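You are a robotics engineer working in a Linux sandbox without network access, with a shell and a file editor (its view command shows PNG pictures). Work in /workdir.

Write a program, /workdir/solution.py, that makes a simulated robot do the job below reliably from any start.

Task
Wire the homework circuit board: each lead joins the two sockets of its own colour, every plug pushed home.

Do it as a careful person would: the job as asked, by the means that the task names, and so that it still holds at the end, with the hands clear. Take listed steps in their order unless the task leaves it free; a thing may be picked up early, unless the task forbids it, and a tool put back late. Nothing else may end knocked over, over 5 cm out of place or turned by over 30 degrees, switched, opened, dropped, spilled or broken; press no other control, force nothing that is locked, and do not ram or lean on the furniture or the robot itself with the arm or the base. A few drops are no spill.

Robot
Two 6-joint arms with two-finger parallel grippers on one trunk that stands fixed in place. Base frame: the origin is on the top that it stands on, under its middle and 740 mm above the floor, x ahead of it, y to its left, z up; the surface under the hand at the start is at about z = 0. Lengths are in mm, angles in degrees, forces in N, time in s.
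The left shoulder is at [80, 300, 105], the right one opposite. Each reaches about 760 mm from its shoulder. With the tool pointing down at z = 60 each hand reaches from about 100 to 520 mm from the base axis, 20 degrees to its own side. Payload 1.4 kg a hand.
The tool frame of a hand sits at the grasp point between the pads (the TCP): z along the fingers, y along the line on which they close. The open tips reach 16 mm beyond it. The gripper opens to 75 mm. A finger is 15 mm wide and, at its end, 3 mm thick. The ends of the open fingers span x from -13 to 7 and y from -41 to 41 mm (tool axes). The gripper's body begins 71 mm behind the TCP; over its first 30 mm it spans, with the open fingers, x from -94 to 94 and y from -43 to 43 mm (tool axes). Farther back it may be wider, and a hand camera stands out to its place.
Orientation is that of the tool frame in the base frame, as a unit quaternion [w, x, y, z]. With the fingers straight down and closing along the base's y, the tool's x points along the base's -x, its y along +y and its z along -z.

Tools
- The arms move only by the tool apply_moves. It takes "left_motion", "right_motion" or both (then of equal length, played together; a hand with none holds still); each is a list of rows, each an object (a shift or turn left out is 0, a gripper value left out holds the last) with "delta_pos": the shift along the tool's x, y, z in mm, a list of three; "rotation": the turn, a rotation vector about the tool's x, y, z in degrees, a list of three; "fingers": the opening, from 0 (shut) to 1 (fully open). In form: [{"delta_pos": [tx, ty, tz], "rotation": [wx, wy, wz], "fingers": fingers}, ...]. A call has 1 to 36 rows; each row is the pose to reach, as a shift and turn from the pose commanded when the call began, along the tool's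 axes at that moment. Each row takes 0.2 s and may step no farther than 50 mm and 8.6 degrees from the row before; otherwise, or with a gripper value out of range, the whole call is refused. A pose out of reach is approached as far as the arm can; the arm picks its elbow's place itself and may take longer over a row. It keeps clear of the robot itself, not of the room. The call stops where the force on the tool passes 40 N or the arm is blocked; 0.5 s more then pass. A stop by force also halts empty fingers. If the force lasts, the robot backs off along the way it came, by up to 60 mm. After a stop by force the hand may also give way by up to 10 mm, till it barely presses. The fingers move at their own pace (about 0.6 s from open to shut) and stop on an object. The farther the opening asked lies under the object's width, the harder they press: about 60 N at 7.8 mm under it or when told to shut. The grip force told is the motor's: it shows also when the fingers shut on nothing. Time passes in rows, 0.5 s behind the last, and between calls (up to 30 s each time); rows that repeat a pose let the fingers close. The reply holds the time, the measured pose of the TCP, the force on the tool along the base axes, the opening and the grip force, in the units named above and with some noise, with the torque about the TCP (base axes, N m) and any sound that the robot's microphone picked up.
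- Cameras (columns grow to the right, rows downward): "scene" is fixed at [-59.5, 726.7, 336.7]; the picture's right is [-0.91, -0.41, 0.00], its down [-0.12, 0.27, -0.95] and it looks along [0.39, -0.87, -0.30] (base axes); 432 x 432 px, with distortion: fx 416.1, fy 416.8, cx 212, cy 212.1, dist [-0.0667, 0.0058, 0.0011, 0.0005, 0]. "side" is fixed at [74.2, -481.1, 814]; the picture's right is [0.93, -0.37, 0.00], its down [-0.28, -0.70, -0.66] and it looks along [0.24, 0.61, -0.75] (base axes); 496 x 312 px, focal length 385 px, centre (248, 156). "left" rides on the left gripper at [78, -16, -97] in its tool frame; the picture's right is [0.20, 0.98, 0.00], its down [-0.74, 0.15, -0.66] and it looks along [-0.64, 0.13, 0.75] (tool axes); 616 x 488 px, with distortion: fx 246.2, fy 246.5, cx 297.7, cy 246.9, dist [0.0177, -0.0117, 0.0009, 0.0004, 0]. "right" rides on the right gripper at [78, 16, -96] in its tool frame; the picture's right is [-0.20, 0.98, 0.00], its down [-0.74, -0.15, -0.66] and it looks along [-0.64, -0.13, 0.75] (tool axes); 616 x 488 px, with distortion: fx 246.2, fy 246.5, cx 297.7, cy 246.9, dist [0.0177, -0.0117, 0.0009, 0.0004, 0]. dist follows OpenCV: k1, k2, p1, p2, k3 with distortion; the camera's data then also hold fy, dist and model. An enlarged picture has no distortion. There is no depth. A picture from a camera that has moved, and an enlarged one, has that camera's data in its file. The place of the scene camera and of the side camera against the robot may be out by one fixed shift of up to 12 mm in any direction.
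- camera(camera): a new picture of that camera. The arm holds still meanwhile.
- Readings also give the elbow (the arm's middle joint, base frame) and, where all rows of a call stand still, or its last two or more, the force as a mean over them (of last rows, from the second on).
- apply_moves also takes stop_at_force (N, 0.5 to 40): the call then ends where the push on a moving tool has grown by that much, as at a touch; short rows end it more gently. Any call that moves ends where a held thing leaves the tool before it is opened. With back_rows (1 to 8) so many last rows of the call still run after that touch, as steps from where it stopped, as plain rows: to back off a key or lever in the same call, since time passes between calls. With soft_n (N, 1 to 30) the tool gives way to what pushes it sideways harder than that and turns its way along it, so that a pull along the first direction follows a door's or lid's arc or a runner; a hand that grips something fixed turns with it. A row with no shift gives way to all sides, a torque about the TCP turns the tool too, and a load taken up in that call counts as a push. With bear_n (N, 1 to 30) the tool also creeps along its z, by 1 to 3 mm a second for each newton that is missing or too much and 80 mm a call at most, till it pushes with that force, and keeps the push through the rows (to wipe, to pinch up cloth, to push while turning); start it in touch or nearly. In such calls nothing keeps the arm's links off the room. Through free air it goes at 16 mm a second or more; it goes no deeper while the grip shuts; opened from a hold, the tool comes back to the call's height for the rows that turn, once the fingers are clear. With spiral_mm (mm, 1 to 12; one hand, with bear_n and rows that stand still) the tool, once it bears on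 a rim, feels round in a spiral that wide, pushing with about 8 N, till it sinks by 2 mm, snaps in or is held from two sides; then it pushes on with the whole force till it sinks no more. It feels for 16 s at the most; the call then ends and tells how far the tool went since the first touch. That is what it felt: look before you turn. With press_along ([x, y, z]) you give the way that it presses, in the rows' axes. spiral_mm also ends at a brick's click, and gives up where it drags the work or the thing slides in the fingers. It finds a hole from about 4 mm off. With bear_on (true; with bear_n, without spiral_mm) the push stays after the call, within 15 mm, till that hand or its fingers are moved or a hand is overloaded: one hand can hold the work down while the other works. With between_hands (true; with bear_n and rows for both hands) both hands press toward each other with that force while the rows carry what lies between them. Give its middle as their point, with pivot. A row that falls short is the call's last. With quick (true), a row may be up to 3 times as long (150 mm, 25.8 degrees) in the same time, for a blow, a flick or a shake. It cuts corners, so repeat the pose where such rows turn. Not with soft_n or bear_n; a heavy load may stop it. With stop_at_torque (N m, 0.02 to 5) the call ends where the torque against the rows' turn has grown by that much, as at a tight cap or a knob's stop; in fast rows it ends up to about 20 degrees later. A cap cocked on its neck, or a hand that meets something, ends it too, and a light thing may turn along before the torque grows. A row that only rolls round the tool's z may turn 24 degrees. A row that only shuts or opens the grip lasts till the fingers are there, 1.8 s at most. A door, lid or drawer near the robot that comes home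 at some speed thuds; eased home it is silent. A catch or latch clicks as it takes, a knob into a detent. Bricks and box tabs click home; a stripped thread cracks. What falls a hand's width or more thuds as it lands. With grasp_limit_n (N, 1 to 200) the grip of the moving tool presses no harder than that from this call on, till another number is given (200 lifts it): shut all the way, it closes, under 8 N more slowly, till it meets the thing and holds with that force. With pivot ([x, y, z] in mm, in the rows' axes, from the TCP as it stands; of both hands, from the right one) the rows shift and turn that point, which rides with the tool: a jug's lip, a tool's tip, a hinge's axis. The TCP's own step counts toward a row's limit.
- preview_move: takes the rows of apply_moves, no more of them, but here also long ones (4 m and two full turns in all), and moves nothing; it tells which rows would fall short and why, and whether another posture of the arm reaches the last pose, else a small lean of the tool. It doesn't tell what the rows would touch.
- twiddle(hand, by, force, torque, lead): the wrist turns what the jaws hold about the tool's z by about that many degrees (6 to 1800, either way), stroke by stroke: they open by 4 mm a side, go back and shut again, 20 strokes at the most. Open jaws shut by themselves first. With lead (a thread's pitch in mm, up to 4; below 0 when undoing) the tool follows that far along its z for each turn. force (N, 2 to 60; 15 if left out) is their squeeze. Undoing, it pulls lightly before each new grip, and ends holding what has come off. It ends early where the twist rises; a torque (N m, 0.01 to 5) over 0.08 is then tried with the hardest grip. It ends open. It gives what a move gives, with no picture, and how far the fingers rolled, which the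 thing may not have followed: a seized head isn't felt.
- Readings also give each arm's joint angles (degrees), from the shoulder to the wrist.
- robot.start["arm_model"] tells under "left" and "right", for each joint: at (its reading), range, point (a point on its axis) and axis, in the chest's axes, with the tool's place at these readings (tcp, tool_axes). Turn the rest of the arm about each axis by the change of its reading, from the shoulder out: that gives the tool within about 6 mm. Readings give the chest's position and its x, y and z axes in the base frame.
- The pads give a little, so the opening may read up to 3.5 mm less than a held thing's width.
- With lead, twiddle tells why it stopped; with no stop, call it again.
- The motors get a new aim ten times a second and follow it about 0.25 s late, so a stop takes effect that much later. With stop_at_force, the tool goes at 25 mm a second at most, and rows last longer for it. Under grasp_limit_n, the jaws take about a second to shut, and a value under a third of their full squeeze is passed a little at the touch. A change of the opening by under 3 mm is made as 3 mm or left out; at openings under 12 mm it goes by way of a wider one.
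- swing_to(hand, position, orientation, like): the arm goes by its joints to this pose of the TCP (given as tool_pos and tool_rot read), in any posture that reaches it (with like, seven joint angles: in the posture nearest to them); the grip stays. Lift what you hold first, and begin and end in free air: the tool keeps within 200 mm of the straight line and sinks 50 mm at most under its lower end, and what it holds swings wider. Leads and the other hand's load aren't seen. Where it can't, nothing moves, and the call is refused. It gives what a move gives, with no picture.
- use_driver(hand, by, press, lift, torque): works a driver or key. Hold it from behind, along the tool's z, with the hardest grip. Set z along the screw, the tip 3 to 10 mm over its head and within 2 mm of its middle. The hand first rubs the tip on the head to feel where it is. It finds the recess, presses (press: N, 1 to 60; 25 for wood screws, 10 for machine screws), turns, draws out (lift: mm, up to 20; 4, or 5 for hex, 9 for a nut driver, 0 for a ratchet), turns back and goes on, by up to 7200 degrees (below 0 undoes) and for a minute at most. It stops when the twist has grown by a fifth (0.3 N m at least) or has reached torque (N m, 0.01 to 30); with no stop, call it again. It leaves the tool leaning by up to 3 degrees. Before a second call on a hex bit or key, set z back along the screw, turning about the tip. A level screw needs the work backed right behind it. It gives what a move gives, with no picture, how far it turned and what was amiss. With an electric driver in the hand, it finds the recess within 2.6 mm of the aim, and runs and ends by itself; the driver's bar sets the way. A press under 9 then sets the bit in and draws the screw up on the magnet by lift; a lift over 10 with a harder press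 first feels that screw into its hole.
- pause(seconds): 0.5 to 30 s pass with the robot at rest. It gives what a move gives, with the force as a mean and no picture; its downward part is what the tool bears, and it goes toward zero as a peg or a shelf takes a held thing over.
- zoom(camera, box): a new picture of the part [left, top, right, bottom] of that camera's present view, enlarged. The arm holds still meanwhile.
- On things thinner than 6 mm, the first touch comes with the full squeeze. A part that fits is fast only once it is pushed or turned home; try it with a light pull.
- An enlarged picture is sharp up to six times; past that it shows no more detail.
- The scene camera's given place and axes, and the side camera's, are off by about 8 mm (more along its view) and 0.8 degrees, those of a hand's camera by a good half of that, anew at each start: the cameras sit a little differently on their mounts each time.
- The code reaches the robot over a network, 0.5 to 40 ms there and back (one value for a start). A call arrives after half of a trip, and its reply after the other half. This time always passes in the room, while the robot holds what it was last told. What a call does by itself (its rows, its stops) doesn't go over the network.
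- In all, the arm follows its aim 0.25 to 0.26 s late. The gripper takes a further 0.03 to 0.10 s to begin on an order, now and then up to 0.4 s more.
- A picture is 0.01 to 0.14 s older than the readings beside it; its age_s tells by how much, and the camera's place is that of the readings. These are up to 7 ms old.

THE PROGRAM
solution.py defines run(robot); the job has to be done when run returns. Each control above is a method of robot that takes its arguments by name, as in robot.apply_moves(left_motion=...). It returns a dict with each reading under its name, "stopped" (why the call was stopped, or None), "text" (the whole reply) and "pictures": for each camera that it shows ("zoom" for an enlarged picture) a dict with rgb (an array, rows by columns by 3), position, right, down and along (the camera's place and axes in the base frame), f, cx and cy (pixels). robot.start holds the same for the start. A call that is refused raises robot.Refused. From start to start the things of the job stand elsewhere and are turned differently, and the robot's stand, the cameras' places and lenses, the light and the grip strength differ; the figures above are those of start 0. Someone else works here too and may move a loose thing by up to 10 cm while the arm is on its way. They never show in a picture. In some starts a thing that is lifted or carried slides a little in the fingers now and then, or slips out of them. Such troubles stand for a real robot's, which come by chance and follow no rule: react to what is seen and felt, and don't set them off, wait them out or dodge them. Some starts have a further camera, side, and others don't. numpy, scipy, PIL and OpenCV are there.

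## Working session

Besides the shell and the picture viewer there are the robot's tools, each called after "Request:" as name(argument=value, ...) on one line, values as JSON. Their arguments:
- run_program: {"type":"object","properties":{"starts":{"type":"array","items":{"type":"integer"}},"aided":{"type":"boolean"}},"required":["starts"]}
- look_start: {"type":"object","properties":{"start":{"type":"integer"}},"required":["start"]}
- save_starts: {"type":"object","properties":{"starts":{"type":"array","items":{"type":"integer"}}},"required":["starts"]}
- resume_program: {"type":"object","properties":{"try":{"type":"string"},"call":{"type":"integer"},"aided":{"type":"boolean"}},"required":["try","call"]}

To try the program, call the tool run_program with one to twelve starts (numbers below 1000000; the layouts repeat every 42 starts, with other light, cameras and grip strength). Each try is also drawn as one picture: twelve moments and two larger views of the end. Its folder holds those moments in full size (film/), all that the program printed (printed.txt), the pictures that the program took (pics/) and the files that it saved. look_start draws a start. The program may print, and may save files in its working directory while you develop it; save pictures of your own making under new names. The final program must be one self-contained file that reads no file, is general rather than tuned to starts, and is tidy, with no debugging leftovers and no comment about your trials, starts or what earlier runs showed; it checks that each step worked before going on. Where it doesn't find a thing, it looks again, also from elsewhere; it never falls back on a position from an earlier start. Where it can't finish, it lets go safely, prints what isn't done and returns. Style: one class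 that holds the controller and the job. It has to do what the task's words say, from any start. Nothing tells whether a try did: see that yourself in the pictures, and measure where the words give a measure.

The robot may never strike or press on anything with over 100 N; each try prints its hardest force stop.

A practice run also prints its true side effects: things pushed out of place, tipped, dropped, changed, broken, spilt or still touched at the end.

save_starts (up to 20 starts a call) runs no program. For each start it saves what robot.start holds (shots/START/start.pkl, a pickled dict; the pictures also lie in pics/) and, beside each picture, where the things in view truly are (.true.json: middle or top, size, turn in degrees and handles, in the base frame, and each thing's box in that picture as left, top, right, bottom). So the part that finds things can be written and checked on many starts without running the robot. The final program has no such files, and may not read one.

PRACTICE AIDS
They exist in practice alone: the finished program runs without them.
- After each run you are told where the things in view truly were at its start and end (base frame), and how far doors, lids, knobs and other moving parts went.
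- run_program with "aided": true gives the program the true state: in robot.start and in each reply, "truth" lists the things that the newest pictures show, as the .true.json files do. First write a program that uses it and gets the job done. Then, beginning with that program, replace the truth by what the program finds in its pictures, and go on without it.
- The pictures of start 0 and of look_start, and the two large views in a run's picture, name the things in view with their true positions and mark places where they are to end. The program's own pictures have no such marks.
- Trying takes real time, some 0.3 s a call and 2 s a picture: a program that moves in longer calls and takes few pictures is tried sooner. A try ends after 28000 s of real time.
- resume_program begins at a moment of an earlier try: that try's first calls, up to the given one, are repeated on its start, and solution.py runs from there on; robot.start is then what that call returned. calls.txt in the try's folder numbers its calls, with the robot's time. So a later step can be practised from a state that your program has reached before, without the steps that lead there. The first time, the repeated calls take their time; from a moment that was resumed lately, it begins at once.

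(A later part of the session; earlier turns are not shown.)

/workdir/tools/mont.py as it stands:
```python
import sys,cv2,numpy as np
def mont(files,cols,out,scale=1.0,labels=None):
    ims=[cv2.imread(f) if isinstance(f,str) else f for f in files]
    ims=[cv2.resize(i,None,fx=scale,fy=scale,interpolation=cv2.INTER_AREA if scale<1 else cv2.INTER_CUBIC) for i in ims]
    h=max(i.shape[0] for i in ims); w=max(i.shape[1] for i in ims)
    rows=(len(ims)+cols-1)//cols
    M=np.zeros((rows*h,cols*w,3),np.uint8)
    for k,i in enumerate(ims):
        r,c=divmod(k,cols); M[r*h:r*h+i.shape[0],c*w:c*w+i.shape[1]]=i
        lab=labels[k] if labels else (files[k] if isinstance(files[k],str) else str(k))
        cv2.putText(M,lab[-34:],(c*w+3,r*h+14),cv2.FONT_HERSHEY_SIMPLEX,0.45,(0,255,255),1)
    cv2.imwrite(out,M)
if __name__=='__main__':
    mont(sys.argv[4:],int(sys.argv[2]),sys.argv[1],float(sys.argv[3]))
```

```bash
cd /workdir && cat src/90_job.py
```

```text
    # ------------------------------------------------------------------ the job

    def wire(self, colour):
        """Puts one more plug of a colour into a socket, or lays it down so that this can be done next."""
        plugs = self.find_plugs(colour)
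        self.confirm_board()
        grip = self.plan(list(filter(self.urgent, plugs)) or plugs)
        self.pick(grip)
        if grip.landing:
            self.lay_down(*grip.landing)
            return
        for _ in range(3):
            push = self.bring_to_socket()
            if self.hold_board(push):
                self.plug_in(push)
                self.leave_socket()
                return
            self.free_board()
        raise self.Trouble("the board cannot be held")

    def leave_socket(self):
        """Takes both hands off a plug that is in a socket, and looks at it."""
        index = self.held.index
        self.set_jaws(self.held.hand, 24.0)
        self.seated.add(index)
        self.gaps.pop(index, None)
        self.free_board()
        self.let_go()
        self.check_sockets([index])

    def press_again(self, index):
        """Takes hold of a plug that stands off its socket, and pushes it home."""
        self.seated.discard(index)
        grips = [self.usual_grip(hand, self.SOCKET_COLOURS[index]) for hand in self.HANDS]
        plans = [(self.plan_push(grip, index, self.hold_options(self.other(grip.hand))), grip) for grip in grips]
        self.seated.add(index)
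        if not any(push for push, _ in plans):
            raise self.Trouble(f"no hand can reach the plug in socket {index + 1}")
        push, grip = min((plan for plan in plans if plan[0]), key=lambda plan: plan[0].cost)
        hand, gap = grip.hand, self.gaps[index] + self.FRONT - self.TIP
        self.park(push.holder)
        pos, rot = self.socket_pose(grip, self.socket(index), gap, push.roll)
        self.travel(hand, pos + 30 * self.UP - 20 * self.panel()[1][:, 0], rot, lowest=100.0, opening=26.0)
        for rise in (14.0, 0.0, 0.0):
            socket, push.inward = self.locate_socket(hand, index)
            self.move(hand, *self.socket_pose(grip, socket + rise * self.UP, gap, push.roll), stride=8.0)
        self.set_jaws(hand, 0.0)
        self.held, grip.index = grip, index
        self.check_held()
        self.see_held(grip)
        if self.hold_board(push):
            self.push_home(push, socket)
        self.leave_socket()

    def check_sockets(self, indices):
        """Looks how far the plugs in these sockets stand off the panel, from other sides where they are hidden."""
        for aside in (0.0, 45.0, -45.0):
            point = np.mean([self.socket(i) for i in indices], axis=0) + self.panel()[1] @ (-20, aside, 0)
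            view = self.overlook(point, 140.0)
            fit = view and self.fit_panel(view, *self.panel())
            if not fit:
                self.confirm_board()
            for index in indices if fit else []:
                gap = self.standoff(view, fit, index)
                if gap is not None:
                    self.gaps[index] = min(gap, self.gaps.get(index, gap))
                elif fit.rims[index] >= 22:         # nothing hides the disc: the socket is empty
                    self.seated.discard(index)
            indices = [index for index in indices if index in self.seated and self.gaps.get(index, 99) > self.HOME_GAP]
            if not indices:
                return

    def proud_plugs(self):
        return [index for index in sorted(self.seated) if self.gaps.get(index, 0.0) > self.HOME_GAP]

    def review(self):
        """Looks at all the sockets afresh. Gives whether every plug is home."""
        self.gaps = {}
        for indices in ([0, 1, 2], [3, 4], [5, 6, 7]):
            self.check_sockets(indices)
        return len(self.seated) == len(self.SOCKETS) and not self.proud_plugs()

    def put_away(self, choosy):
        """Lays a plug that is still in a hand on the table, if choosy on a free place, or leaves it in its socket."""
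        held = self.held
        if held is None:
            return
        if held.index is not None:
            self.leave_socket()
            return
        pos, rot = self.pose(held.hand)
        if self.width(held.hand) < 2.0:
            self.expect(held.colour, pos)
            self.let_go()
            return
        plug = SimpleNamespace(colour=held.colour, centre=pos + rot @ held.centre, axis=rot @ held.axis)
        flip = 0.0 if held.axis[0] < 0 else 180.0
        tilt = np.clip(np.degrees(np.arctan(-held.axis[2] / held.axis[0])), -25.0, 42.0)
        grip = SimpleNamespace(hand=held.hand, plug=plug, flip=flip, tilt=tilt, ahead=self.lead_in_fingers(tilt),
                               cost=0.0)
        if not (choosy and self.plan_landing(grip, self.landings(plug, self.plan_pushes(held.colour)))):
            back = max(75 - self.box_distance((pos - self.panel()[0]) @ self.panel()[1], *self.BODY), 0)
            grip.landing = self.grip_pose(pos - back * self.panel()[1][:, 0], self.bearing(rot[:, 1]) - 90, tilt, 0.0)
        self.lay_down(*grip.landing)

    def recover(self):
        """Leaves both hands empty and clear after a step that failed."""
        for choosy in (True, True, False, False):
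            try:
                for hand in self.HANDS:
                    self.relax(hand)
                self.free_board()
                self.put_away(choosy)
                return
            except self.Trouble as trouble:
                print(trouble)
        if self.held:
            self.set_jaws(self.held.hand, 24.0)
            self.held = None

    def next_colour(self):
        """Plugs at the panel's foot come first, then a lead that is half done; leads that gave trouble wait."""
        def rank(colour):
            urgent = any(hint.colour == colour and self.urgent(hint) for hint in self.hints)
            return self.setbacks[colour] // 3, not urgent, len(self.free_sockets(colour))

        return min(filter(self.free_sockets, ("black", "red", "blue", "yellow")), key=rank, default=None)

    def prepare(self):
        """Calibrates the arms that are not calibrated yet, and takes a first look at the plugs."""
        for hand in self.HANDS if not self.board_known else []:
            if self.pose(hand)[0][2] < 170:
                self.leave_start(hand)
        for hand in self.HANDS[::-1]:
            if hand not in self.calibrated:
                self.park(self.other(hand))
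                self.calibrate(hand)
                self.calibrated.add(hand)
        if not (self.hints or self.seated):
            self.survey_foot()

    def step(self):
        """Does the next piece of the job. Gives whether all is done."""
        self.prepare()
        self.confirm_board()
        colour, proud = self.next_colour(), self.proud_plugs()
        if proud and self.repeats[proud[0]] < 3:
            self.repeats[proud[0]] += 1
            self.press_again(proud[0])
        elif colour:
            try:
                self.wire(colour)
            except self.Trouble:
                self.setbacks[colour] += 1
                raise
        else:
            return bool(proud) or self.review()
        return False

    def run(self):
        for _ in range(self.MOST_STEPS):
            try:
                if self.step():
                    break
            except self.Trouble as trouble:
                print(trouble)
                self.recover()
        for hand in self.HANDS * 2:
            try:
                self.park(hand)
            except self.Trouble as trouble:
                print(trouble)
        for index, colour in enumerate(self.SOCKET_COLOURS):
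            if index not in self.seated or index in self.proud_plugs():
                print(f"Not done: the {colour} plug is not home in socket {index + 1} from the left.")


def run(robot):
    BoardWirer(robot).run()
```

```bash
cd /workdir && cat src/80_handle.py
```

```text
    # ------------------------------------------------------------------ handling plugs

    def touch_down(self, hand, pos, rot):
        """Lowers a hand till it rests lightly on what lies at about the height of this pose."""
        self.move(hand, pos - self.UP, rot, stride=8.0)
        for depth in (6.0, 11.0, 16.0):
            height = self.pose(hand)[0][2]
            self.follow(hand, [self.solve(hand, pos - depth * self.UP, rot)[0]], start=self.aims[hand])
            if height - self.pose(hand)[0][2] < 2.5:
                break
        rest = np.r_[pos[:2], self.pose(hand)[0][2]]
        self.follow(hand, [self.solve(hand, rest, rot)[0]], start=self.aims[hand])

    def pick(self, grip):
        """Takes a lying plug between the fingertips and lifts it."""
        hand, plug = grip.hand, grip.plug

        def pose(centre, height):
            heading = self.bearing(plug.axis) + grip.flip + grip.skew
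            pos, rot = self.grip_pose(centre, heading, grip.tilt, grip.ahead, grip.roll, grip.opening)
            return pos + height * self.UP, rot

        self.park(self.other(hand))
        roomy = [opening for opening in (60.0, 46.0, 34.0)
                 if min(self.clearance(*pose(plug.centre, height), opening) for height in (45.0, 20.0)) > 10]
        self.travel(hand, *pose(plug.centre, 45.0), lowest=90.0, opening=max(roomy + [grip.opening]))
        view = self.close_look(hand, plug.centre, 45.0)
        seen = self.inspect(view, plug) or self.retrace(view, plug, 18)
        if abs(seen.axis @ plug.axis) < 0.9:
            raise self.Trouble(f"the {plug.colour} plug does not lie as it was seen")
        seen.axis *= np.sign(seen.axis @ plug.axis)
        plug = seen
        self.move(hand, *pose(plug.centre, 18.0), opening=grip.opening)
        view = self.close_look(hand, plug.centre, 32.0)
        plug = self.retrace(view, plug, 7)
        self.hints = [hint for hint in self.hints if np.linalg.norm(hint.centre - plug.centre) > 20]
        # The touch tells how high the table is, and so how far along the line of sight the plug lies.
        centre, sight, table = plug.centre, plug.centre - view.origin, plug.centre[2] - self.RADIUS
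        for again in range(3):
            if again:
                self.move(hand, *pose(centre, table + 7.0), stride=8.0)
            self.touch_down(hand, *pose(centre, table))
            pos, rot = self.pose(hand)
            table = pos[2] - self.fingertip_depth(rot, grip.opening)
            centre = plug.centre + 0.7 * (table + self.RADIUS - plug.centre[2]) * sight / sight[2]
            if np.linalg.norm(pose(centre, table)[0] - pos) < 3.0:
                break
        self.set_jaws(hand, 0.0)
        axis = self.unit(plug.axis * (1, 1, 0) @ rot * (1, 0, 1))
        self.held = self.grasp(hand, plug.colour, (centre - pos) @ rot * (1, 0, 1), axis)
        if not 9.0 < self.width(hand) < 13.0:
            self.let_go()
            self.expect(plug.colour, centre)
            raise self.Trouble(f"the fingers did not close on the {plug.colour} plug alone")
        self.shift(hand, 45 * self.UP - 10 * self.urgent(plug) * self.panel()[1][:, 0])
        self.check_held()

    def check_held(self):
        if self.width(self.held.hand) < 7.5:
            raise self.Trouble(f"the {self.held.colour} plug has slipped")

    def expect(self, colour, point):
        """Notes that a plug should lie on the table under a point."""
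        self.hints.append(SimpleNamespace(colour=colour, centre=np.r_[point[:2], self.RADIUS], score=2.0))

    def let_go(self):
        """Opens the fingers a little and takes them off the plug."""
        hand, self.held = self.held.hand, None
        self.set_jaws(hand, 24.0)
        pos, rot = self.pose(hand)
        self.move(hand, pos + 30 * self.UP - 15 * rot[:, 2], rot)

    def lay_down(self, pos, rot):
        """Lays the held plug on the table, with the tool at this pose."""
        grip = self.held
        self.travel(grip.hand, pos + 35 * self.UP, rot, lowest=90.0, stride=25.0)
        self.touch_down(grip.hand, pos, rot)
        self.let_go()
        self.expect(grip.colour, pos + rot @ grip.centre)

    def hold_board(self, push):
        """Presses the board down on the table with the other hand's shut fingers. Gives whether they rest on it."""
        hand, rot, corner, spot = push.holder, push.rot, self.FINGER_OUTLINE[2], self.BARE_SPOTS[push.spot]
        origin, axes = self.panel()
        planned = origin + axes @ spot - rot @ corner
        self.travel(hand, planned + 50 * self.UP, rot, lowest=150.0, opening=0.0)
        self.holder = hand
        self.locate_socket(push.hand, push.index)
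        origin, axes = self.panel()
        pos = origin + axes @ spot - rot @ corner
        if np.linalg.norm(pos - planned) > 10:
            return False
        self.move(hand, pos + 22 * self.UP, rot)
        self.touch_down(hand, pos, rot)
        rest = self.joints(hand)
        for share in (0.4, 0.7, 1.0):
            self.exert(hand, -share * push.force * rot[2], corner, rest)
            now, rot_now = self.pose(hand)
            tip = (now + rot_now @ corner - origin) @ axes
            near = min(self.box_distance(tip * (1, 1, 0) + 45 * self.UP, *box) for box in self.FITTINGS)
            if not (tip[0] > 4 and abs(tip[1]) < 167 and abs(tip[2] - spot[2]) < 10 + 10 * share and near > 2):
                self.failed_holds[hand][push.spot] += 1
                return False
        return True

    def free_board(self):
        if self.holder:
            hand, self.holder = self.holder, None
            self.relax(hand)
            self.shift(hand, 30 * self.UP)
            self.park(hand)

    def locate_socket(self, hand, index):
        """Looks at the panel, which may have been moved, and gives the place and the inward axis of a socket."""
        view = self.snap(hand)
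        self.loosen_panel(3.0, 1.0)
        fit = self.see_panel(view)
        if fit is None:
            raise self.Trouble("the panel is not to be seen")
        return self.seen_socket(view, fit, index), view.axes @ fit.axes[:, 0]

    def offset(self, grip, socket):
        """Where the tip of the held plug is, from a socket, in the panel's axes."""
        pos, rot = self.pose(grip.hand)
        return (pos + rot @ self.tip(grip) - socket) @ self.panel()[1]

    def pin_aims(self, push, places, force, leans=(0.0, 0.0, 0.0)):
        """Joint aims that press the tip of the held plug along its axis with a force, at these places and leans."""
        grip = self.held
        places, leans = np.broadcast_arrays(places, leans)
        rot = self.socket_pose(grip, places, 0.0, push.roll)[1]
        rot = self.turn(leans) @ self.align(rot @ grip.axis, push.inward) @ rot
        joints = self.solve(grip.hand, places - rot @ self.tip(grip), rot)[0]
        return joints + self.strain(grip.hand, joints, force * grip.axis, self.tip(grip))

    def spiral(self, radius, count, phase=0.0):
        """Vectors in the panel's plane that circle in from a radius to nothing."""
        angles = phase + 0.62 * np.arange(count)
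        circle = np.stack([0 * angles, np.cos(angles), np.sin(angles)], -1) @ self.panel()[1].T
        return np.linspace(radius, 0, count)[:, None] * circle

    def bring_to_socket(self):
        """Carries the held plug in front of a free socket of its colour, and gives the plan for pushing it in."""
        grip, hand = self.held, self.held.hand
        self.see_held(grip)
        for _ in range(3):
            holds = self.hold_options(self.other(hand))
            plans = [self.plan_push(grip, index, holds) for index in self.free_sockets(grip.colour)]
            if not any(plans):
                raise self.Trouble(f"the {grip.colour} plug cannot be pushed in as it is held")
            push = min(filter(None, plans), key=lambda plan: plan.cost + plan.overhang)
            planned = self.socket(push.index)
            stands = [self.socket_pose(grip, planned + rise * self.UP, gap, push.roll, dip)
                      for gap, rise, dip in ((70, 8, 30), (55, 5, 30), (45, 0, 35), (45, 15, 20), (30, 15, 0))]
            stand = next((stand for stand in stands if self.solve(hand, *stand)[1] > 3), stands[-1])
            self.travel(hand, *stand, lowest=90.0, stride=25.0)
            self.check_held()
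            slid = self.see_held(grip)
            if np.linalg.norm(self.locate_socket(hand, push.index)[0] - planned) < 10 and slid < 7:
                return push
        raise self.Trouble("the board or the held plug keeps moving")

    def touch_panel(self, push):
        """Sets the pin on the panel just above its socket. Gives the place aimed at and that of the hole."""
        grip, hand = self.held, self.held.hand
        socket = self.socket(push.index)
        for gap, rise, touch in ((26.0, 2.0, False), (13.0, 6.0, True), (13.0, 11.0, True)):
            self.move(hand, *self.socket_pose(grip, socket + rise * self.UP, gap, push.roll), stride=8.0)
            self.check_held()
            self.see_held(grip)
            planned = socket
            socket, push.inward = self.locate_socket(hand, push.index)
            if np.linalg.norm(socket - planned) > 20:
                raise self.Trouble("the board has moved")
            if not touch:
                continue
            place = socket + rise * self.UP
            self.follow(hand, [self.pin_aims(push, place, force) for force in (0.0, self.FEEL_FORCE)], stride=6.0)
            socket, push.inward = self.locate_socket(hand, push.index)
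            depth = self.offset(grip, socket)[0]
            if depth < 3.5 or rise > 10:
                break
            self.draw_back(push, socket)        # the pin may have slipped into the hole: touch higher up
        # The camera tells the tip's direction well but its distance badly; the touch supplies that.
        sight = self.pose(hand)[1] @ (self.tip(grip) - self.camera_in_tool(hand)[0])
        return place, socket + sight / (sight @ push.inward) * depth

    def feel_for_hole(self, push, place, hole):
        """Rubs the pin round on the panel in shrinking spirals till it sinks in. Gives whether it did."""
        grip, axes = self.held, self.panel()[1]
        for radius in (2.5, 4.0, 5.5, 7.0, 9.0):
            place = place - axes @ (self.offset(grip, hole) * (0, 1, 1))
            places = place + self.spiral(radius, 22, radius)
            self.play(grip.hand, self.pin_aims(push, places, self.FEEL_FORCE), self.aims[grip.hand])
            if self.offset(grip, hole)[0] > 2.7:
                return True
        return False

    def plug_in(self, push):
        """Guides the pin of the held plug into its socket and pushes it home."""
        grip = self.held
        for _ in range(2):
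            place, hole = self.touch_panel(push)
            if self.feel_for_hole(push, place, hole):
                grip.index = push.index
                if self.push_home(push, hole):
                    return
                grip.index = None
            self.draw_back(push, hole)
        raise self.Trouble(f"the {grip.colour} plug did not go into its socket")

    def draw_back(self, push, hole):
        """Takes the pin straight back from the panel, or out of its socket."""
        grip, normal = self.held, self.panel()[1][:, 0]
        pos, rot = self.pose(grip.hand)
        tip = pos + rot @ self.tip(grip)
        if self.offset(grip, hole)[0] > 3.0:
            self.follow(grip.hand, [self.pin_aims(push, tip, -4.0)], stride=10.0, start=self.aims[grip.hand])
        self.follow(grip.hand, [self.pin_aims(push, tip - 30 * normal, 0.0)], stride=10.0, start=self.aims[grip.hand])

    def push_home(self, push, hole):
        """Pushes the held plug in with a slight wobble, harder step by step. Gives whether it went home."""
        grip, hand, full = self.held, self.held.hand, self.TIP - self.FRONT
        home = hole + self.panel()[1] @ np.r_[full, self.offset(grip, hole)[1:]]
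        most = self.strength(hand, self.joints(hand), grip.axis, self.tip(grip))
        self.snapped = False
        for force in self.PUSH_FORCES:
            aims = self.pin_aims(push, home, min(force, most), self.spiral(2.5, 16, force))
            lead_in = self.sample_path(hand, [self.aims[hand], aims[0]], 12.0)
            self.play(hand, np.vstack([lead_in, aims]), self.aims[hand])
            gave_way = self.offset(grip, hole)[0] > full + 0.5 * force + 3
            if self.snapped or gave_way or force > most or np.linalg.norm(self.reading[hand + "_ft_force"]) > 30:
                break
        self.relax(hand)
        if self.snapped:
            return True
        self.see_held(grip)
        miss = self.offset(grip, self.locate_socket(hand, push.index)[0]) - (full, 0, 0)
        return self.width(hand) > 7.5 and (np.abs(miss) < (7, 4, 5)).all()
```

```bash
cd /workdir && ls runs/028_start44/pics | awk -F_ '$1>=460 && $1<=505' | grep png; sed -n '480,500p' runs/028_start44/calls.txt | cut -c1-220; cat /tmp/pic.py
```

```text
461_zoom.png
463_zoom.png
474_zoom.png
476_zoom.png
477_right.png
479_right.png
488_zoom.png
489_right.png
491_zoom.png
492_right.png
494_right.png
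480 744.8 s apply_moves
481 745.5 s apply_moves
482 746.2 s apply_moves
483 747.3 s apply_moves
484 748.4 s apply_moves
485 749.5 s apply_moves
486 750.2 s apply_moves
487 751.0 s apply_moves
488 756.0 s apply_moves
489 757.1 s apply_moves
490 760.0 s apply_moves
491 760.0 s camera
492 762.4 s zoom
493 764.7 s apply_moves
494 766.6 s apply_moves
495 766.6 s camera
496 771.8 s apply_moves
497 771.8 s camera
498 774.3 s apply_moves
499 776.8 s apply_moves
500 776.8 s camera
import sys; sys.path.insert(0,'/workdir/tools')
from offline import *; from mont import mont
fs=[];lab=[]
for a in sys.argv[2:]:
    run,ns=a.split(':'); w,recs=replay(run)
    for n in ns.split(','): fs.append(recs[int(n)][1]); lab.append(run+':'+n)
mont(fs,min(len(fs),int(sys.argv[1])),'/workdir/viz/a.png',0.7,lab)
```

```bash
cd /workdir && cat tools/offline.py | head -60; python3 /tmp/pic.py 3 028_start44:463,464,469,471,491,492,495,497,500
```

```text
"""replay saved pictures as views"""
import sys,glob,json,pickle,cv2,numpy as np
sys.path.insert(0,'/workdir'); sys.path.insert(0,'/workdir/tools')
from types import SimpleNamespace
from job import BoardWirer
np.set_printoptions(precision=1,suppress=True,linewidth=170)
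def wirer(start=0,cls=BoardWirer):
    st=pickle.load(open(f'/workdir/shots/{start}/start.pkl','rb'))
    return cls(SimpleNamespace(start=st))
def loadview(w,path,hand=None,opening=75.):
    d=json.load(open(path[:-4]+'.json')); hand=hand or ('left' if 'left' in path else 'right')
    place,axes=w.told_pose(d); rot=axes@w.mounts[hand][1].T; pos=place-rot@w.mounts[hand][0]
    v=SimpleNamespace(hand=hand,rgb=cv2.imread(path)[...,::-1].copy(),opening=opening,joints=w.inverse(hand,pos,rot)[0],
        lens=np.array([[d['f'],0,d['cx']],[0,d.get('fy',d['f']),d['cy']],[0,0,1.]]),dist=np.array(d.get('dist',np.zeros(5)),float),path=path)
    v.log=np.log(v.rgb.astype(np.float32)+8)
    return w.place_view(v)

def replay(run):
    """the views of a traced run, in order: gives (wirer, list of (record, path))"""
    start=int(run.split('start')[-1]); w=wirer(0)
    try: w=BoardWirer(SimpleNamespace(start=pickle.load(open(f'/workdir/runs/{run}/points.pkl','rb'))[0]['start']))
    except Exception: w=wirer(start)
    recs=pickle.load(open(f'/workdir/runs/{run}/views.pkl','rb'))
    files=sorted((f for f in glob.glob(f'/workdir/runs/{run}/pics/*.png') if not f.split('/')[-1].startswith('000_')),key=lambda f:int(f.split('/')[-1].split('_')[0]))
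    if int(run[:3])<22:
        for r in recs: r['state']=convert(w,r['state'])
    return w,{r['n']:(r,f) for r,f in zip(recs,files)}
def restore(w,rec,path):
    w.state=rec['state'].copy(); w.seated=set(rec['seated']); w.board_known=True
    v=loadview(w,path,rec['hand'],rec['opening']); v.joints=rec['joints']; w.place_view(v)
    w.joints=lambda h,rec=rec: rec['joints'] if h==rec['hand'] else rec['other']
    return v
def draw(w,v,im,c,a,col):
    P,_=w.silhouette(c,a,v.origin)
    for u in w.project(v,P): cv2.circle(im,(int(round(u[0])),int(round(u[1]))),2,col,-1)
    u=w.project(v,c+30*a); cv2.drawMarker(im,(int(u[0]),int(u[1])),col,cv2.MARKER_CROSS,12,1)

def convert(w,st):
    st=st.copy()
    for i,h in enumerate(w.HANDS): st[i*18+15:i*18+18]+=np.radians(st[i*18:i*18+6])@w.chains[h].levers
    return st
```

View /workdir/viz/a.png

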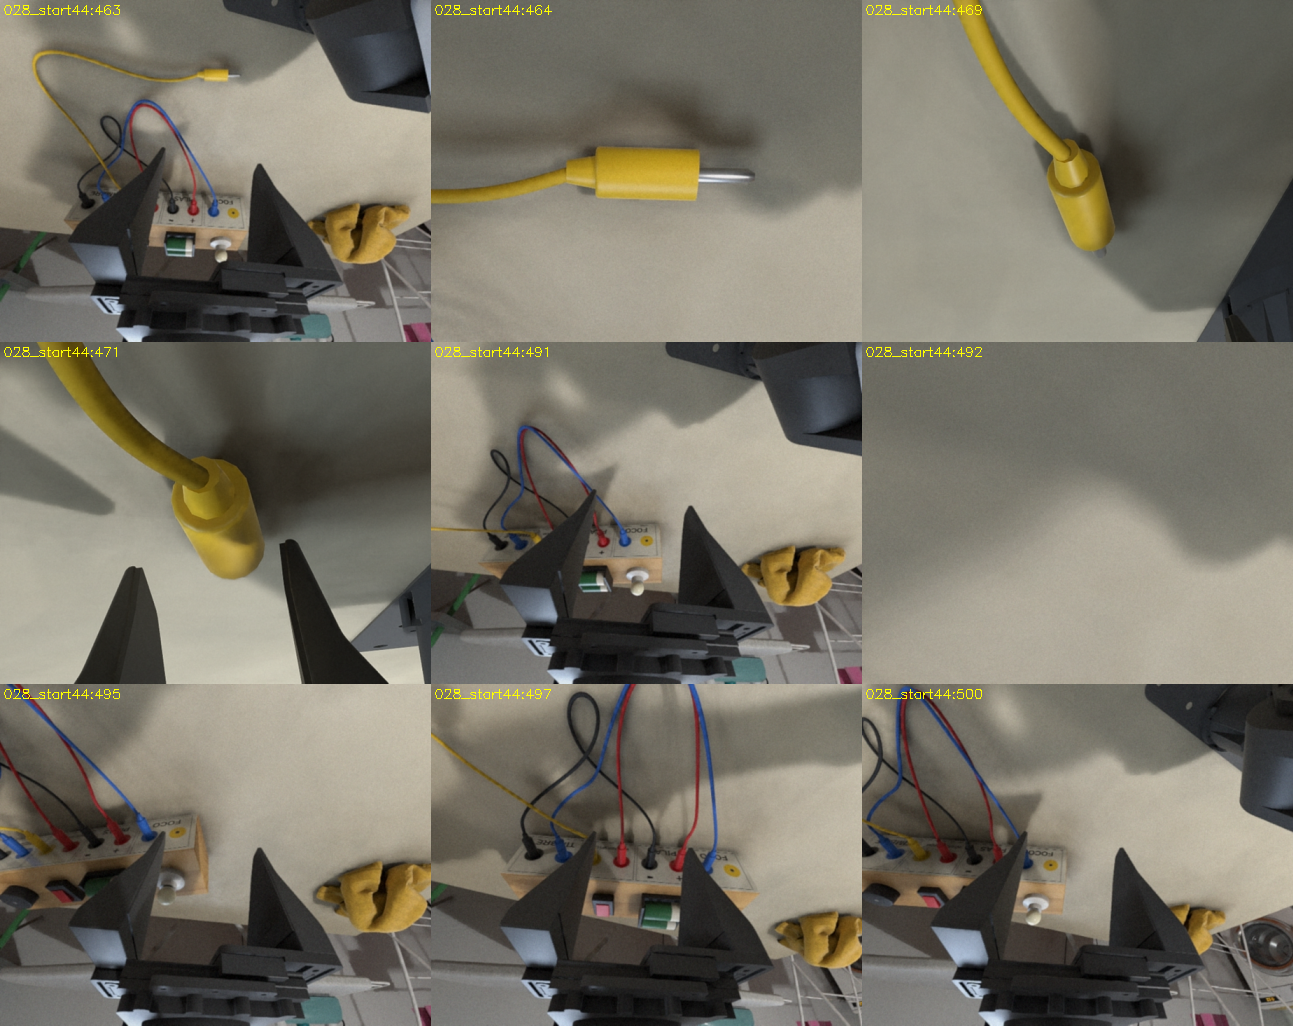

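```bash
cd /workdir && cat tools/tracer.py; cat tools/stub.py
```

```text
"""verbose subclass for practice runs (not part of the final program)"""
import sys,time,traceback,pickle; sys.path.insert(0,'/workdir/tools')
from dev import *
class Trace(Dev):
    limit=None; troubles=0; patience=99
    def __init__(s,robot):
        s.logf=open('trace.txt','w'); s.t0=time.time(); s.saved=[]; s.points={}; super().__init__(robot)
    def log(s,*a):
        print(f'[{s.ncall} {s.reading["time_s"]:.0f}s]',*a,file=s.logf); s.logf.flush()
    def st(s,h):
        r=s.reading; p,R=s.pose(h); return f'pos {p} w {r[h+"_width"]} F {r[h+"_ft_force"]} T {r[h+"_ft_torque"]}'
    def tp(s,colour,near):
        c=[(np.linalg.norm(b-near),b,s.bearing(d),t) for a,b,d,t in s.true_plugs() if a==colour]
        if not c: return ''
        c=min(c,key=lambda x:x[0]); return f'true {c[1]} {c[2]:.0f} tilt {c[3]}'
    def command(s,name,**k):
        r=super().command(name,**k)
        extra={a:b for a,b in r.items() if not a.startswith(('left_','right_','chest','text','pictures','truth','time','stopped','left joints','right joints','stops so'))}
        if r['stopped'] or extra: s.log('    reply',r['stopped'],extra)
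        return r
    def snap(s,hand,box=None):
        v=super().snap(hand,box); v.n=s.ncall
        s.saved.append(dict(n=s.ncall,hand=hand,joints=v.joints,opening=v.opening,state=s.state.copy(),seated=set(s.seated),other=s.joints(s.other(hand)),
                            held=s.held and (s.held.colour,s.held.centre.copy(),s.held.axis.copy()),truth=s.true_plugs(),board=s.true_panel()))
        return v
    def note_table(s,view):
        f=super().note_table(view); s.log('survey',view.hand,view.tool[0].round(),' '.join(f'{p.colour}({p.centre[0]:.0f},{p.centre[1]:.0f},{s.bearing(p.axis):.0f}|{p.score:.2f})' for p in f)); return f
    def inspect(s,view,hint):
        p=super().inspect(view,hint)
        s.log('  inspect',hint.colour,hint.centre[:2].round(),'->',p and f'{p.centre} {s.bearing(p.axis):.0f} score {p.score:.2f} sup {p.support:.2f}',s.tp(hint.colour,hint.centre)); return p
    def plan(s,plugs):
        g=super().plan(plugs)
        s.log('PLAN',g.plug.colour,g.plug.centre[:2].round(),g.hand,'flip',g.flip,'skew',g.skew,'roll',g.roll,'tilt',g.tilt,'ahead %.1f'%g.ahead,'open',g.opening,'cost %.1f'%g.cost,'land',g.landing and (g.landing[0].round(),round(s.bearing(g.landing[1][:,1])-90+g.flip))); return g
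    def edge_score(s,*a):
        e=super().edge_score(*a); s._e=e.max(); return e
    def retrace(s,view,plug,reach):
        f=super().retrace(view,plug,reach)
        s.log('  low look' if reach<10 else '  HOVER retrace',f.centre,'%.0f'%s.bearing(f.axis),'edge %.2f'%s._e)
        return f
    def touch_down(s,hand,pos,rot):
        super().touch_down(hand,pos,rot); s.log('  touch',hand,'off',s.pose(hand)[0]-pos,'F',s.reading[hand+'_ft_force'])
    def pick(s,g):
        super().pick(g); s.log('  picked w',s.width(g.hand),s.reading[g.hand+'_finger_force'],'held',s.held.centre)
    def set_jaws(s,hand,o):
        super().set_jaws(hand,o)
        if o==0: s.log('  shut',s.width(hand))
    def permitted(s,hand,pos,rot):
        n=s.ncall; ok=super().permitted(hand,pos,rot)
        if s.ncall>n: s.log('  preview',hand,pos.round(),'%.0f'%s.foot_gap(pos,rot),ok)
        return ok
    def see_held(s,g):
        c,a=g.centre.copy(),g.axis.copy(); f=super().see_held(g); up=np.cross([0,1,0],a)*-1
        s.log('  held change along %.1f up %.1f side %.1f pitch %.1f tip %.1f looks %d'%((g.centre-c)@a,(g.centre-c)@up,g.centre[1]-c[1],np.degrees(g.axis@up),f,len(g.edges))); s.saved[-1]['fit']=(g.centre.copy(),g.axis.copy()); return f
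    def bring_to_socket(s):
        p=super().bring_to_socket(); s.log('  push',p.index,'roll',p.roll,'holder',s.BARE_SPOTS[p.spot],'hd %.0f'%(s.bearing(p.rot[:,1])-90),'tilt %.0f'%np.degrees(np.arccos(-p.rot[2,2])),'force %.0f'%p.force,'cost %.1f'%p.cost); return p
    def hold_board(s,p):
        ok=super().hold_board(p); o,A=s.panel(); P,R=s.pose(p.holder)
        s.log('  holding',(P+R@s.FINGER_OUTLINE[2]-o)@A,'F',s.reading[p.holder+'_ft_force'],'turn',s.turn_vector(R@p.rot.T),'' if ok else 'FAILED HOLD'); return ok
    def locate_socket(s,hand,index):
        before=s.socket(index); k=super().locate_socket(hand,index); s.log('  socket moved',k[0]-before,'vs filtered',k[0]-s.socket(index),'lean',np.degrees(k[1]@s.panel()[1])[1:]); return k
    def offset(s,grip,socket):
        o=super().offset(grip,socket)
        if getattr(s,'_n',0)!=s.ncall:
            s._n=s.ncall; P,R=s.pose(grip.hand); A=s.panel()[1]; F=np.array(s.reading[grip.hand+'_ft_force'])@A
            s.log('    tip',sys._getframe(1).f_code.co_name[:5],o,'axis',np.degrees((R@grip.axis)@A)[1:],'F',F.round(),'lag %.0f'%np.linalg.norm(s.lag(grip.hand)))
        return o
    def pin_aims(s,push,places,force,*a):
        s.force=force; return super().pin_aims(push,places,force,*a)
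    def push_home(s,push,hole):
        ok=super().push_home(push,hole); s.offset(s.held,hole); s.log('   pushed',ok,'snap',s.snapped,'at %.0f N'%s.force); return ok
    def standoff(s,view,fit,index):
        g=super().standoff(view,fit,index); tp=s.true_panel(); t=''
        if tp is not None:
            A=s.turn([0,0,tp[1]]); so=tp[0]+A@s.SOCKETS[index]
            c=[(b+4*d-so)@A for a,b,d,_ in s.true_plugs() if a==s.SOCKET_COLOURS[index]]
            if c: t=f'true gap {-min(c,key=np.linalg.norm)[0]-10:.1f} board {tp[0][:2]} {tp[1]}'
        s.log('CHECK',index,'gap',g if g is None else round(g,1),'fit',fit and fit.support,'rim',fit and fit.rims[index],t); return g
    def step(s):
        if s.limit is not None and len(s.seated)>=s.limit or s.troubles>=s.patience: raise KeyboardInterrupt
        s.checkpoint()
        try: return super().step()
        except s.Trouble as t: s.log('TROUBLE',t); s.troubles+=1; raise
    def checkpoint(s):
        keep=('state','cov','aims','board_known','seated','mess','held','holder','setbacks','gaps','calibrated','failed_holds','repeats','mounts','chains')
        from types import SimpleNamespace
        import copy; d=copy.deepcopy({k:getattr(s,k) for k in keep}); d['hints']=[SimpleNamespace(colour=h.colour,centre=h.centre,score=h.score) for h in s.hints]
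        d['start']={k:v for k,v in s.robot.start.items()} if s.ncall==0 else None; d['mess']=np.float16(s.mess)
        s.points[s.ncall]=d; s.log('STEP seated',sorted(s.seated))
    def go(s):
        try: s.run()
        except KeyboardInterrupt: pass
        except Exception: traceback.print_exc(file=sys.stdout); traceback.print_exc(file=s.logf)
        print('seated',sorted(s.seated),'calls',s.ncall,'real %.0f s'%(time.time()-s.t0)); s.logf.close(); pickle.dump(s.saved,open('views.pkl','wb')); pickle.dump(s.points,open('points.pkl','wb'))

def resumed(robot,run,n,cls=None):
    """a Trace at the state that a traced run had at its STEP after call n"""
    pts=pickle.load(open(f'/workdir/runs/{run}/points.pkl','rb'))
    class R:
        start=pts[0]['start']; Refused=robot.Refused
        def __getattr__(w,name): return getattr(robot,name)
    s=(cls or Trace)(R()); s.reading=robot.start; s.points[0]=pts[0]
    s.__dict__.update({k:v for k,v in pts[n].items() if k!='start'}); s.mess=np.float32(s.mess); s.ncall=n
    return s
import sys; sys.path.insert(0,'/workdir/tools')
from tracer import *
def run(robot):
    w=Trace(robot); w.patience=12; w.go()
```

```bash
cd /workdir && cat src/20_motion.py
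```

```text
    # ------------------------------------------------------------------ clearance

    @staticmethod
    def hand_hull():
        """Balls round the hand as rows of x, y, z, radius and the side of the finger that carries them."""
        finger = [(3, 1.5, 13, 2), (-3, 1.5, 13, 2), (2, 3, 2, 4), (-15, 3, 2, 4), (0, 5, -12, 6),
                  (-16, 5, -12, 6), (-29, 5, -12, 6), (-3, 9, -28, 9), (-24, 9, -28, 9), (-43, 9, -28, 9),
                  (-8, 13, -47, 14), (-36, 16, -47, 14), (-62, 22, -45, 12), (-82, 30, -55, 12)]
        balls = [(x, side * y, z, r, side) for x, y, z, r in finger for side in (-1, 1)]
        balls += [(x, y, -82, 19, 0) for x in (-12, -44, -76) for y in (-32, 0, 32)]
        balls += [(-44, 0, z, 34, 0) for z in (-120, -165, -205, -240)]
        balls += [(10, 0, -125, 16, 0), (45, 0, -115, 20, 0), (84, -14, -103, 17, 0), (84, 14, -103, 17, 0)]
        return np.array(balls, float)

    def hull_points(self, pos, rot, opening):
        local = self.hull[:, :3] + np.multiply.outer(np.multiply.outer(opening, self.hull[:, 4]), [0, 0.5, 0])
        return np.asarray(pos)[..., None, :] + local @ np.swapaxes(rot, -1, -2)

    @staticmethod
    def box_distance(points, low, high):
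        outside = np.maximum(np.asarray(low) - points, points - np.asarray(high))
        return np.linalg.norm(np.maximum(outside, 0), axis=-1) + np.minimum(outside.max(-1), 0)

    def foot_distance(self, points):
        """Distance from points to the pole in the robot's middle and to the feet of its arms."""
        gaps = [self.box_distance(points, (-45, -45, -50), (45, 45, 900))]
        for chain in self.chains.values():
            foot = chain.points[0] * (1, 1, 0)
            gaps.append(self.box_distance(points, foot - (60, 45, 50), foot + (45, 45, 150)))
        return np.min(gaps, axis=0)

    def foot_gap(self, pos, rot):
        return (self.foot_distance(self.hull_points(pos, rot, 25.0)) - self.hull[:, 3]).min(-1)

    def obstacle_distance(self, points, body=True):
        """Distance from points to the board, the things on it, the plugs in it, the robot's feet and their plates."""
        gaps = [self.foot_distance(points)]
        gaps += [self.box_distance(points - chain.points[0] * (1, 1, 0), (-40, -102, -50), (38, 102, 12))
                 for chain in self.chains.values()]
        if self.board_known:
            origin, axes = self.panel()
            local = (points - origin) @ axes
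            boxes = [self.BODY] * body + self.FITTINGS + self.plug_boxes()
            gaps += [self.box_distance(local, low, high) for low, high in boxes]
        return np.min(gaps, axis=0)

    def plug_boxes(self):
        return [(self.SOCKETS[i] + (-36, -6, -6), self.SOCKETS[i] + (0, 6, 6)) for i in self.seated]

    def clearance(self, pos, rot, opening, body=True):
        """Room between the hand at these poses and the fixed obstacles."""
        return (self.obstacle_distance(self.hull_points(pos, rot, opening), body) - self.hull[:, 3]).min(-1)

    def arm_balls(self, hand, joints):
        """Centres and radii of balls round a whole arm."""
        pos, rot, places, _ = self.true_pose(hand, joints, links=True)
        steps = np.linspace(0, 1, 6)[:, None]
        links = [places[..., i:i + 1, :] * (1 - steps) + places[..., i + 1:i + 2, :] * steps for i in (1, 2)]
        centres = np.concatenate([self.hull_points(pos, rot, 30.0)] + links, -2)
        return centres, np.r_[self.hull[:, 3] + 4, [45.0] * 12]

    def arm_gap(self, hand, joints, other_joints=None):
        """Room between one arm at these joint angles and the other arm, by default where it stands."""
        other = self.other(hand)
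        mine, radii = self.arm_balls(hand, joints)
        theirs, their_radii = self.arm_balls(other, self.joints(other) if other_joints is None else other_joints)
        gaps = np.linalg.norm(mine[..., None, :] - theirs, axis=-1) - radii[:, None] - their_radii
        return gaps.min((-1, -2))

    # ------------------------------------------------------------------ motion

    def command(self, name, **arguments):
        """Calls a control that replies with readings, and keeps those."""
        try:
            self.reading = getattr(self.robot, name)(**arguments)
        except self.robot.Refused as refusal:
            raise self.Trouble(f"{name} was refused: {refusal}") from refusal
        self.snapped |= "snap" in str(self.reading.get("heard"))
        if self.reading["stopped"]:
            self.aims.update({hand: self.joints(hand) for hand in self.HANDS if hand + "_motion" in arguments})
        return self.reading

    def sample_path(self, hand, route, stride):
        """Joint angles along a route, at most a stride (mm) and a lawful turn apart."""
        path = []
        for start, end in zip(route, route[1:]):
            fine = np.linspace(start, end, 21)
            pos, rot = self.forward(hand, fine)
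            shift = np.linalg.norm(np.diff(pos, axis=0), axis=1).max() * 20
            turn = np.linalg.norm(self.turn_vector(rot[1:] @ np.swapaxes(rot[:-1], 1, 2)), axis=1).max() * 20
            count = int(np.ceil(max(shift / stride, turn / min(7.5, stride / 3), 1)))
            path += list(np.linspace(start, end, count + 1)[1:]) + [end]
        return np.array(path[:-1])

    def rows(self, hand, path, last):
        """Postures as rows of a move, counted from a posture that stands for the present aim."""
        origin, axes = self.forward(hand, last)
        pos, rot = self.forward(hand, path)
        return [{"delta_pos": shift.tolist(), "rotation": turn.tolist()}
                for shift, turn in zip((pos - origin) @ axes, self.turn_vector(axes.T @ rot))]

    def play(self, hand, path, last, opening=None):
        for first in range(0, len(path), 22):
            chunk = path[first:first + 22]
            rows = self.rows(hand, chunk, last)
            if opening is not None:
                rows[0]["fingers"] = opening / self.FULL_OPENING
            reply = self.command("apply_moves", **{hand + "_motion": rows})
            if reply["stopped"]:
                raise self.Trouble(f"the {hand} hand was {reply['stopped']}")
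            last = self.aims[hand] = chunk[-1]

    def permitted(self, hand, pos, rot):
        """Whether the robot, which keeps its arms off its own body, lets a hand come down to a pose."""
        if self.foot_gap(pos, rot) > 70:
            return True
        start, goal = self.joints(hand), self.solve(hand, pos - 4 * self.UP, rot)[0]
        path = np.vstack([np.linspace(start, self.raised(hand, goal, 150.0, 0.0), 6)[1:], goal])
        try:
            return "body" not in self.robot.preview_move(**{hand + "_motion": self.rows(hand, path, start)})["text"]
        except self.robot.Refused:
            return False

    def follow(self, hand, route, stride=35.0, opening=None, start=None):
        """Moves through joint-space waypoints, by default counted from where the arm is read to be."""
        start = self.joints(hand) if start is None else start
        self.play(hand, self.sample_path(hand, [start] + list(route), stride), start, opening)

    def move(self, hand, pos, rot, stride=15.0, opening=None):
        """A short, direct move to a true pose."""
        joints, room = self.solve(hand, pos, rot)
        if room < -20:
            raise self.Trouble(f"the {hand} hand cannot reach {np.round(pos)}")
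        limits = self.chains[hand].limits
        self.follow(hand, [np.clip(joints, limits[:, 0] + 0.5, limits[:, 1] - 0.5)], stride, opening)

    def shift(self, hand, by, stride=15.0, opening=None):
        pos, rot = self.pose(hand)
        self.move(hand, pos + by, rot, stride, opening)

    def exert(self, hand, force=(0.0, 0.0, 0.0), point=(0.0, 0.0, 0.0), goal=None):
        """Aims the soft joints so that at a posture, by default the present one, the hand exerts this force."""
        goal = self.joints(hand) if goal is None else goal
        aim = goal + self.strain(hand, goal, np.array(force), np.array(point))
        self.follow(hand, [aim], stride=12.0, start=self.aims[hand])

    def lag(self, hand):
        """Where the tool is, from where it is aimed."""
        return self.read_pose(hand)[0] - self.forward(hand, self.aims[hand])[0]

    def relax(self, hand):
        """Takes the load off a hand where it stands."""
        for _ in range(2):
            if np.linalg.norm(self.lag(hand)) > 4.0:
                self.exert(hand)

    def raised(self, hand, joints, height, retreat):
        """A posture like this one, drawn back from the board and at least so high, with the elbow still bent."""
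        chain, (pos, rot) = self.chains[hand], self.true_pose(hand, joints)
        pos = np.r_[pos[:2], max(pos[2], height)] - retreat * self.panel()[1][:, 0]
        inward = self.unit((chain.points[0] - pos) * (1, 1, 0))
        for lifted, room in zip(*self.solve(hand, pos + np.outer((0, 15, 30, 50), inward), np.array([rot] * 4))):
            if room > -60 and lifted[2] > 30:
                return np.clip(lifted, chain.limits[:, 0] + 2, chain.limits[:, 1] - 2)
        return joints

    def route_to(self, hand, goal, lowest, opening=None):
        """Joint-space waypoints that reach a posture clear of everything, or None."""
        start, opening = self.joints(hand), self.width(hand) if opening is None else opening
        best, best_room = None, -np.inf
        for height in (lowest, 110.0, 150.0, 180.0):
            for back_out, back_in in ((0, 0), (50, 0), (0, 50), (50, 50), (110, 110), (-50, -50), (-90, -90)):
                route = [self.raised(hand, start, height, back_out), self.raised(hand, goal, height, back_in), goal]
                path = np.vstack([start, self.sample_path(hand, [start] + route, 12.0)])
                pos, rot = self.true_pose(hand, path)
                above = (self.hull_points(pos, rot, opening)[..., 2] - self.hull[:, 3]).min(-1) - 12
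                gaps = np.minimum(self.clearance(pos, rot, opening), self.arm_gap(hand, path))
                if self.held and self.held.hand == hand:
                    gaps = np.minimum(gaps, self.obstacle_distance(pos + rot @ self.tip(self.held)))
                # Near its two ends the path need not be clearer than these ends are.
                ends = [np.linalg.norm(pos - pos[i], axis=1) + 2 * np.abs(path - path[i]).max(1) for i in (0, -1)]
                room = min((gap - np.minimum.reduce([np.full(len(path), wanted), gap[0] - 2 + 0.1 * ends[0],
                                                     gap[-1] - 2 + 0.1 * ends[1]])).min()
                           for gap, wanted in ((gaps, 22.0), (above, 14.0)))
                if room >= 0:
                    return route
                if room > best_room:
                    best, best_room = route, room
        return best if best_room > -10 else None

    def travel(self, hand, pos, rot, lowest=60.0, stride=35.0, opening=None):
        """Goes to a true pose by way of free air."""
        goal, room = self.solve(hand, pos, rot)
        route = self.route_to(hand, goal, lowest, opening) if room > 0 else None
        if route is None:
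            raise self.Trouble(f"no free way for the {hand} hand to {np.round(pos)}")
        self.follow(hand, route, stride, opening)

    def set_jaws(self, hand, opening):
        self.command("apply_moves", **{hand + "_motion": [{"fingers": opening / self.FULL_OPENING}] * 2})

    def parking(self, hand):
        side = 1 if hand == "left" else -1
        return np.array([270.0, side * 400.0, 190.0]), self.attitude(side * 20, 20)

    def parked(self, hand):
        return np.linalg.norm(self.pose(hand)[0] - self.parking(hand)[0]) < 30

    def park(self, hand):
        """Takes a hand out to its own side."""
        if not self.parked(hand):
            self.travel(hand, *self.parking(hand), lowest=110.0, stride=45.0)
```

```bash
cd /workdir && cat > solution.py <<'E'
def run(robot):
    r=robot.start
    print({k:v for k,v in r.items() if k.startswith('right')})
    robot.camera(camera="right")
    robot.camera(camera="scene")
    r=robot.apply_moves(right_motion=[{"fingers":1.0}]*3)
    print({k:v for k,v in r.items() if k.startswith('right')})
    robot.camera(camera="right")
E
```

```text
(no output)
```

Request:
resume_program(try="028_start44", call=485, aided=true)

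```text
start 44: the program ran to its end; ended at 751 s after 4 calls; force stops 0; side effects: circuit yellow lead a is still touched; circuit yellow lead is still touched; picture: runs/029_start44/film.png
truly, at the start (base frame, mm): yellow test lead middle [167.0, 85.0, 6.0]; yellow banana plug middle [153.0, 212.0, 6.0], turned 0.0 degrees; yellow banana plug middle [193.0, 212.0, 6.0], turned 0.0 degrees; blue test lead middle [237.0, 86.0, 4.0]; blue banana plug middle [221.0, 212.0, 6.0], turned 0.0 degrees; blue banana plug middle [263.0, 212.0, 6.0], turned 0.0 degrees; red test lead middle [252.0, -237.0, 5.0]; red banana plug middle [155.0, -170.0, 6.0], turned 66.0 degrees; black test lead middle [286.0, 155.0, 7.0]; black banana plug middle [303.0, 273.0, 6.0], turned -15.0 degrees; black banana plug middle [342.0, 262.0, 6.0], turned -15.0 degrees; homework circuit board middle [448.0, 159.0, 62.0], turned -84.0 degrees; yellow fish t-shirt middle [426.0, 628.0, 32.0], its own corners (two of the hem, then the upper outer ends) [[408.0, 619.0, 21.0], [429.0, 613.0, 1.0], [445.0, 688.0, 1.0], [450.0, 523.0, 8.0]], the middle of its top edge [488.0, 624.0, 1.0], 19% lying open
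truly, at the end (base frame, mm): yellow test lead middle [221.0, 73.0, 28.0]; yellow banana plug middle [209.0, 211.0, 49.0], turned -43.0 degrees; yellow banana plug middle [394.0, 92.0, 45.0], turned -84.0 degrees; blue test lead middle [276.0, 138.0, 25.0]; blue banana plug middle [378.0, 255.0, 45.0], turned -79.0 degrees; blue banana plug middle [397.0, 51.0, 45.0], turned -84.0 degrees; red test lead middle [279.0, 148.0, 25.0]; red banana plug middle [382.0, 215.0, 45.0], turned -84.0 degrees; black test lead middle [301.0, 81.0, 24.0]; black banana plug middle [402.0, 11.0, 45.0], turned -84.0 degrees; black banana plug middle [386.0, 174.0, 45.0], turned -83.0 degrees; homework circuit board middle [448.0, 159.0, 62.0], turned -84.0 degrees; yellow fish t-shirt middle [426.0, 628.0, 32.0], its own corners (two of the hem, then the upper outer ends) [[408.0, 619.0, 21.0], [429.0, 613.0, 1.0], [445.0, 688.0, 1.0], [450.0, 523.0, 8.0]], the middle of its top edge [488.0, 624.0, 1.0], 19% lying open
{'right_tool_pos': [154.4, 185.8, 75.2], 'right_tool_rot': [-0.23, 0.742, -0.569, -0.27], 'right_ft_force': [-0.5, 0.0, -1.7], 'right_ft_torque': [0.05, -0.05, 0.0], 'right_width': 23.9, 'right_finger_force': 0.2, 'right_joint angles': [75.2, 25.1, 0.0, 91.7, 24.8, 72.6, -23.8], 'right_elbow': [94.0, -172.1, 344.1], "right joints allow a turn about the tool's z of": [140.0, -90.0]}
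{'right_tool_pos': [154.9, 186.1, 76.5], 'right_tool_rot': [-0.231, 0.743, -0.568, -0.27], 'right_ft_force': [0.3, 0.9, -0.4], 'right_mean force': [0.04, 0.76, -0.68], 'right_ft_torque': [-0.02, 0.02, -0.02], 'right_width': 75.0, 'right_finger_force': 0.1, 'right_joint angles': [75.1, 25.1, 0.0, 91.4, 25.2, 72.5, -24.0], 'right_elbow': [94.0, -172.1, 344.1], "right joints allow a turn about the tool's z of": [140.0, -90.0]}
```

```bash
cd /workdir && ls runs/029_start44/pics; python3 -c "
import sys; sys.path.insert(0,'tools')
from mont import mont; import glob
fs=sorted(f for f in glob.glob('runs/029_start44/pics/*.png'))
print(fs); mont(fs[-4:],2,'viz/a.png',1.0,[f[-14:] for f in fs[-4:]])"
```

```text
537_right.json
537_right.png
538_scene.json
538_scene.png
540_right.json
540_right.png
['runs/029_start44/pics/537_right.png', 'runs/029_start44/pics/538_scene.png', 'runs/029_start44/pics/540_right.png']
```

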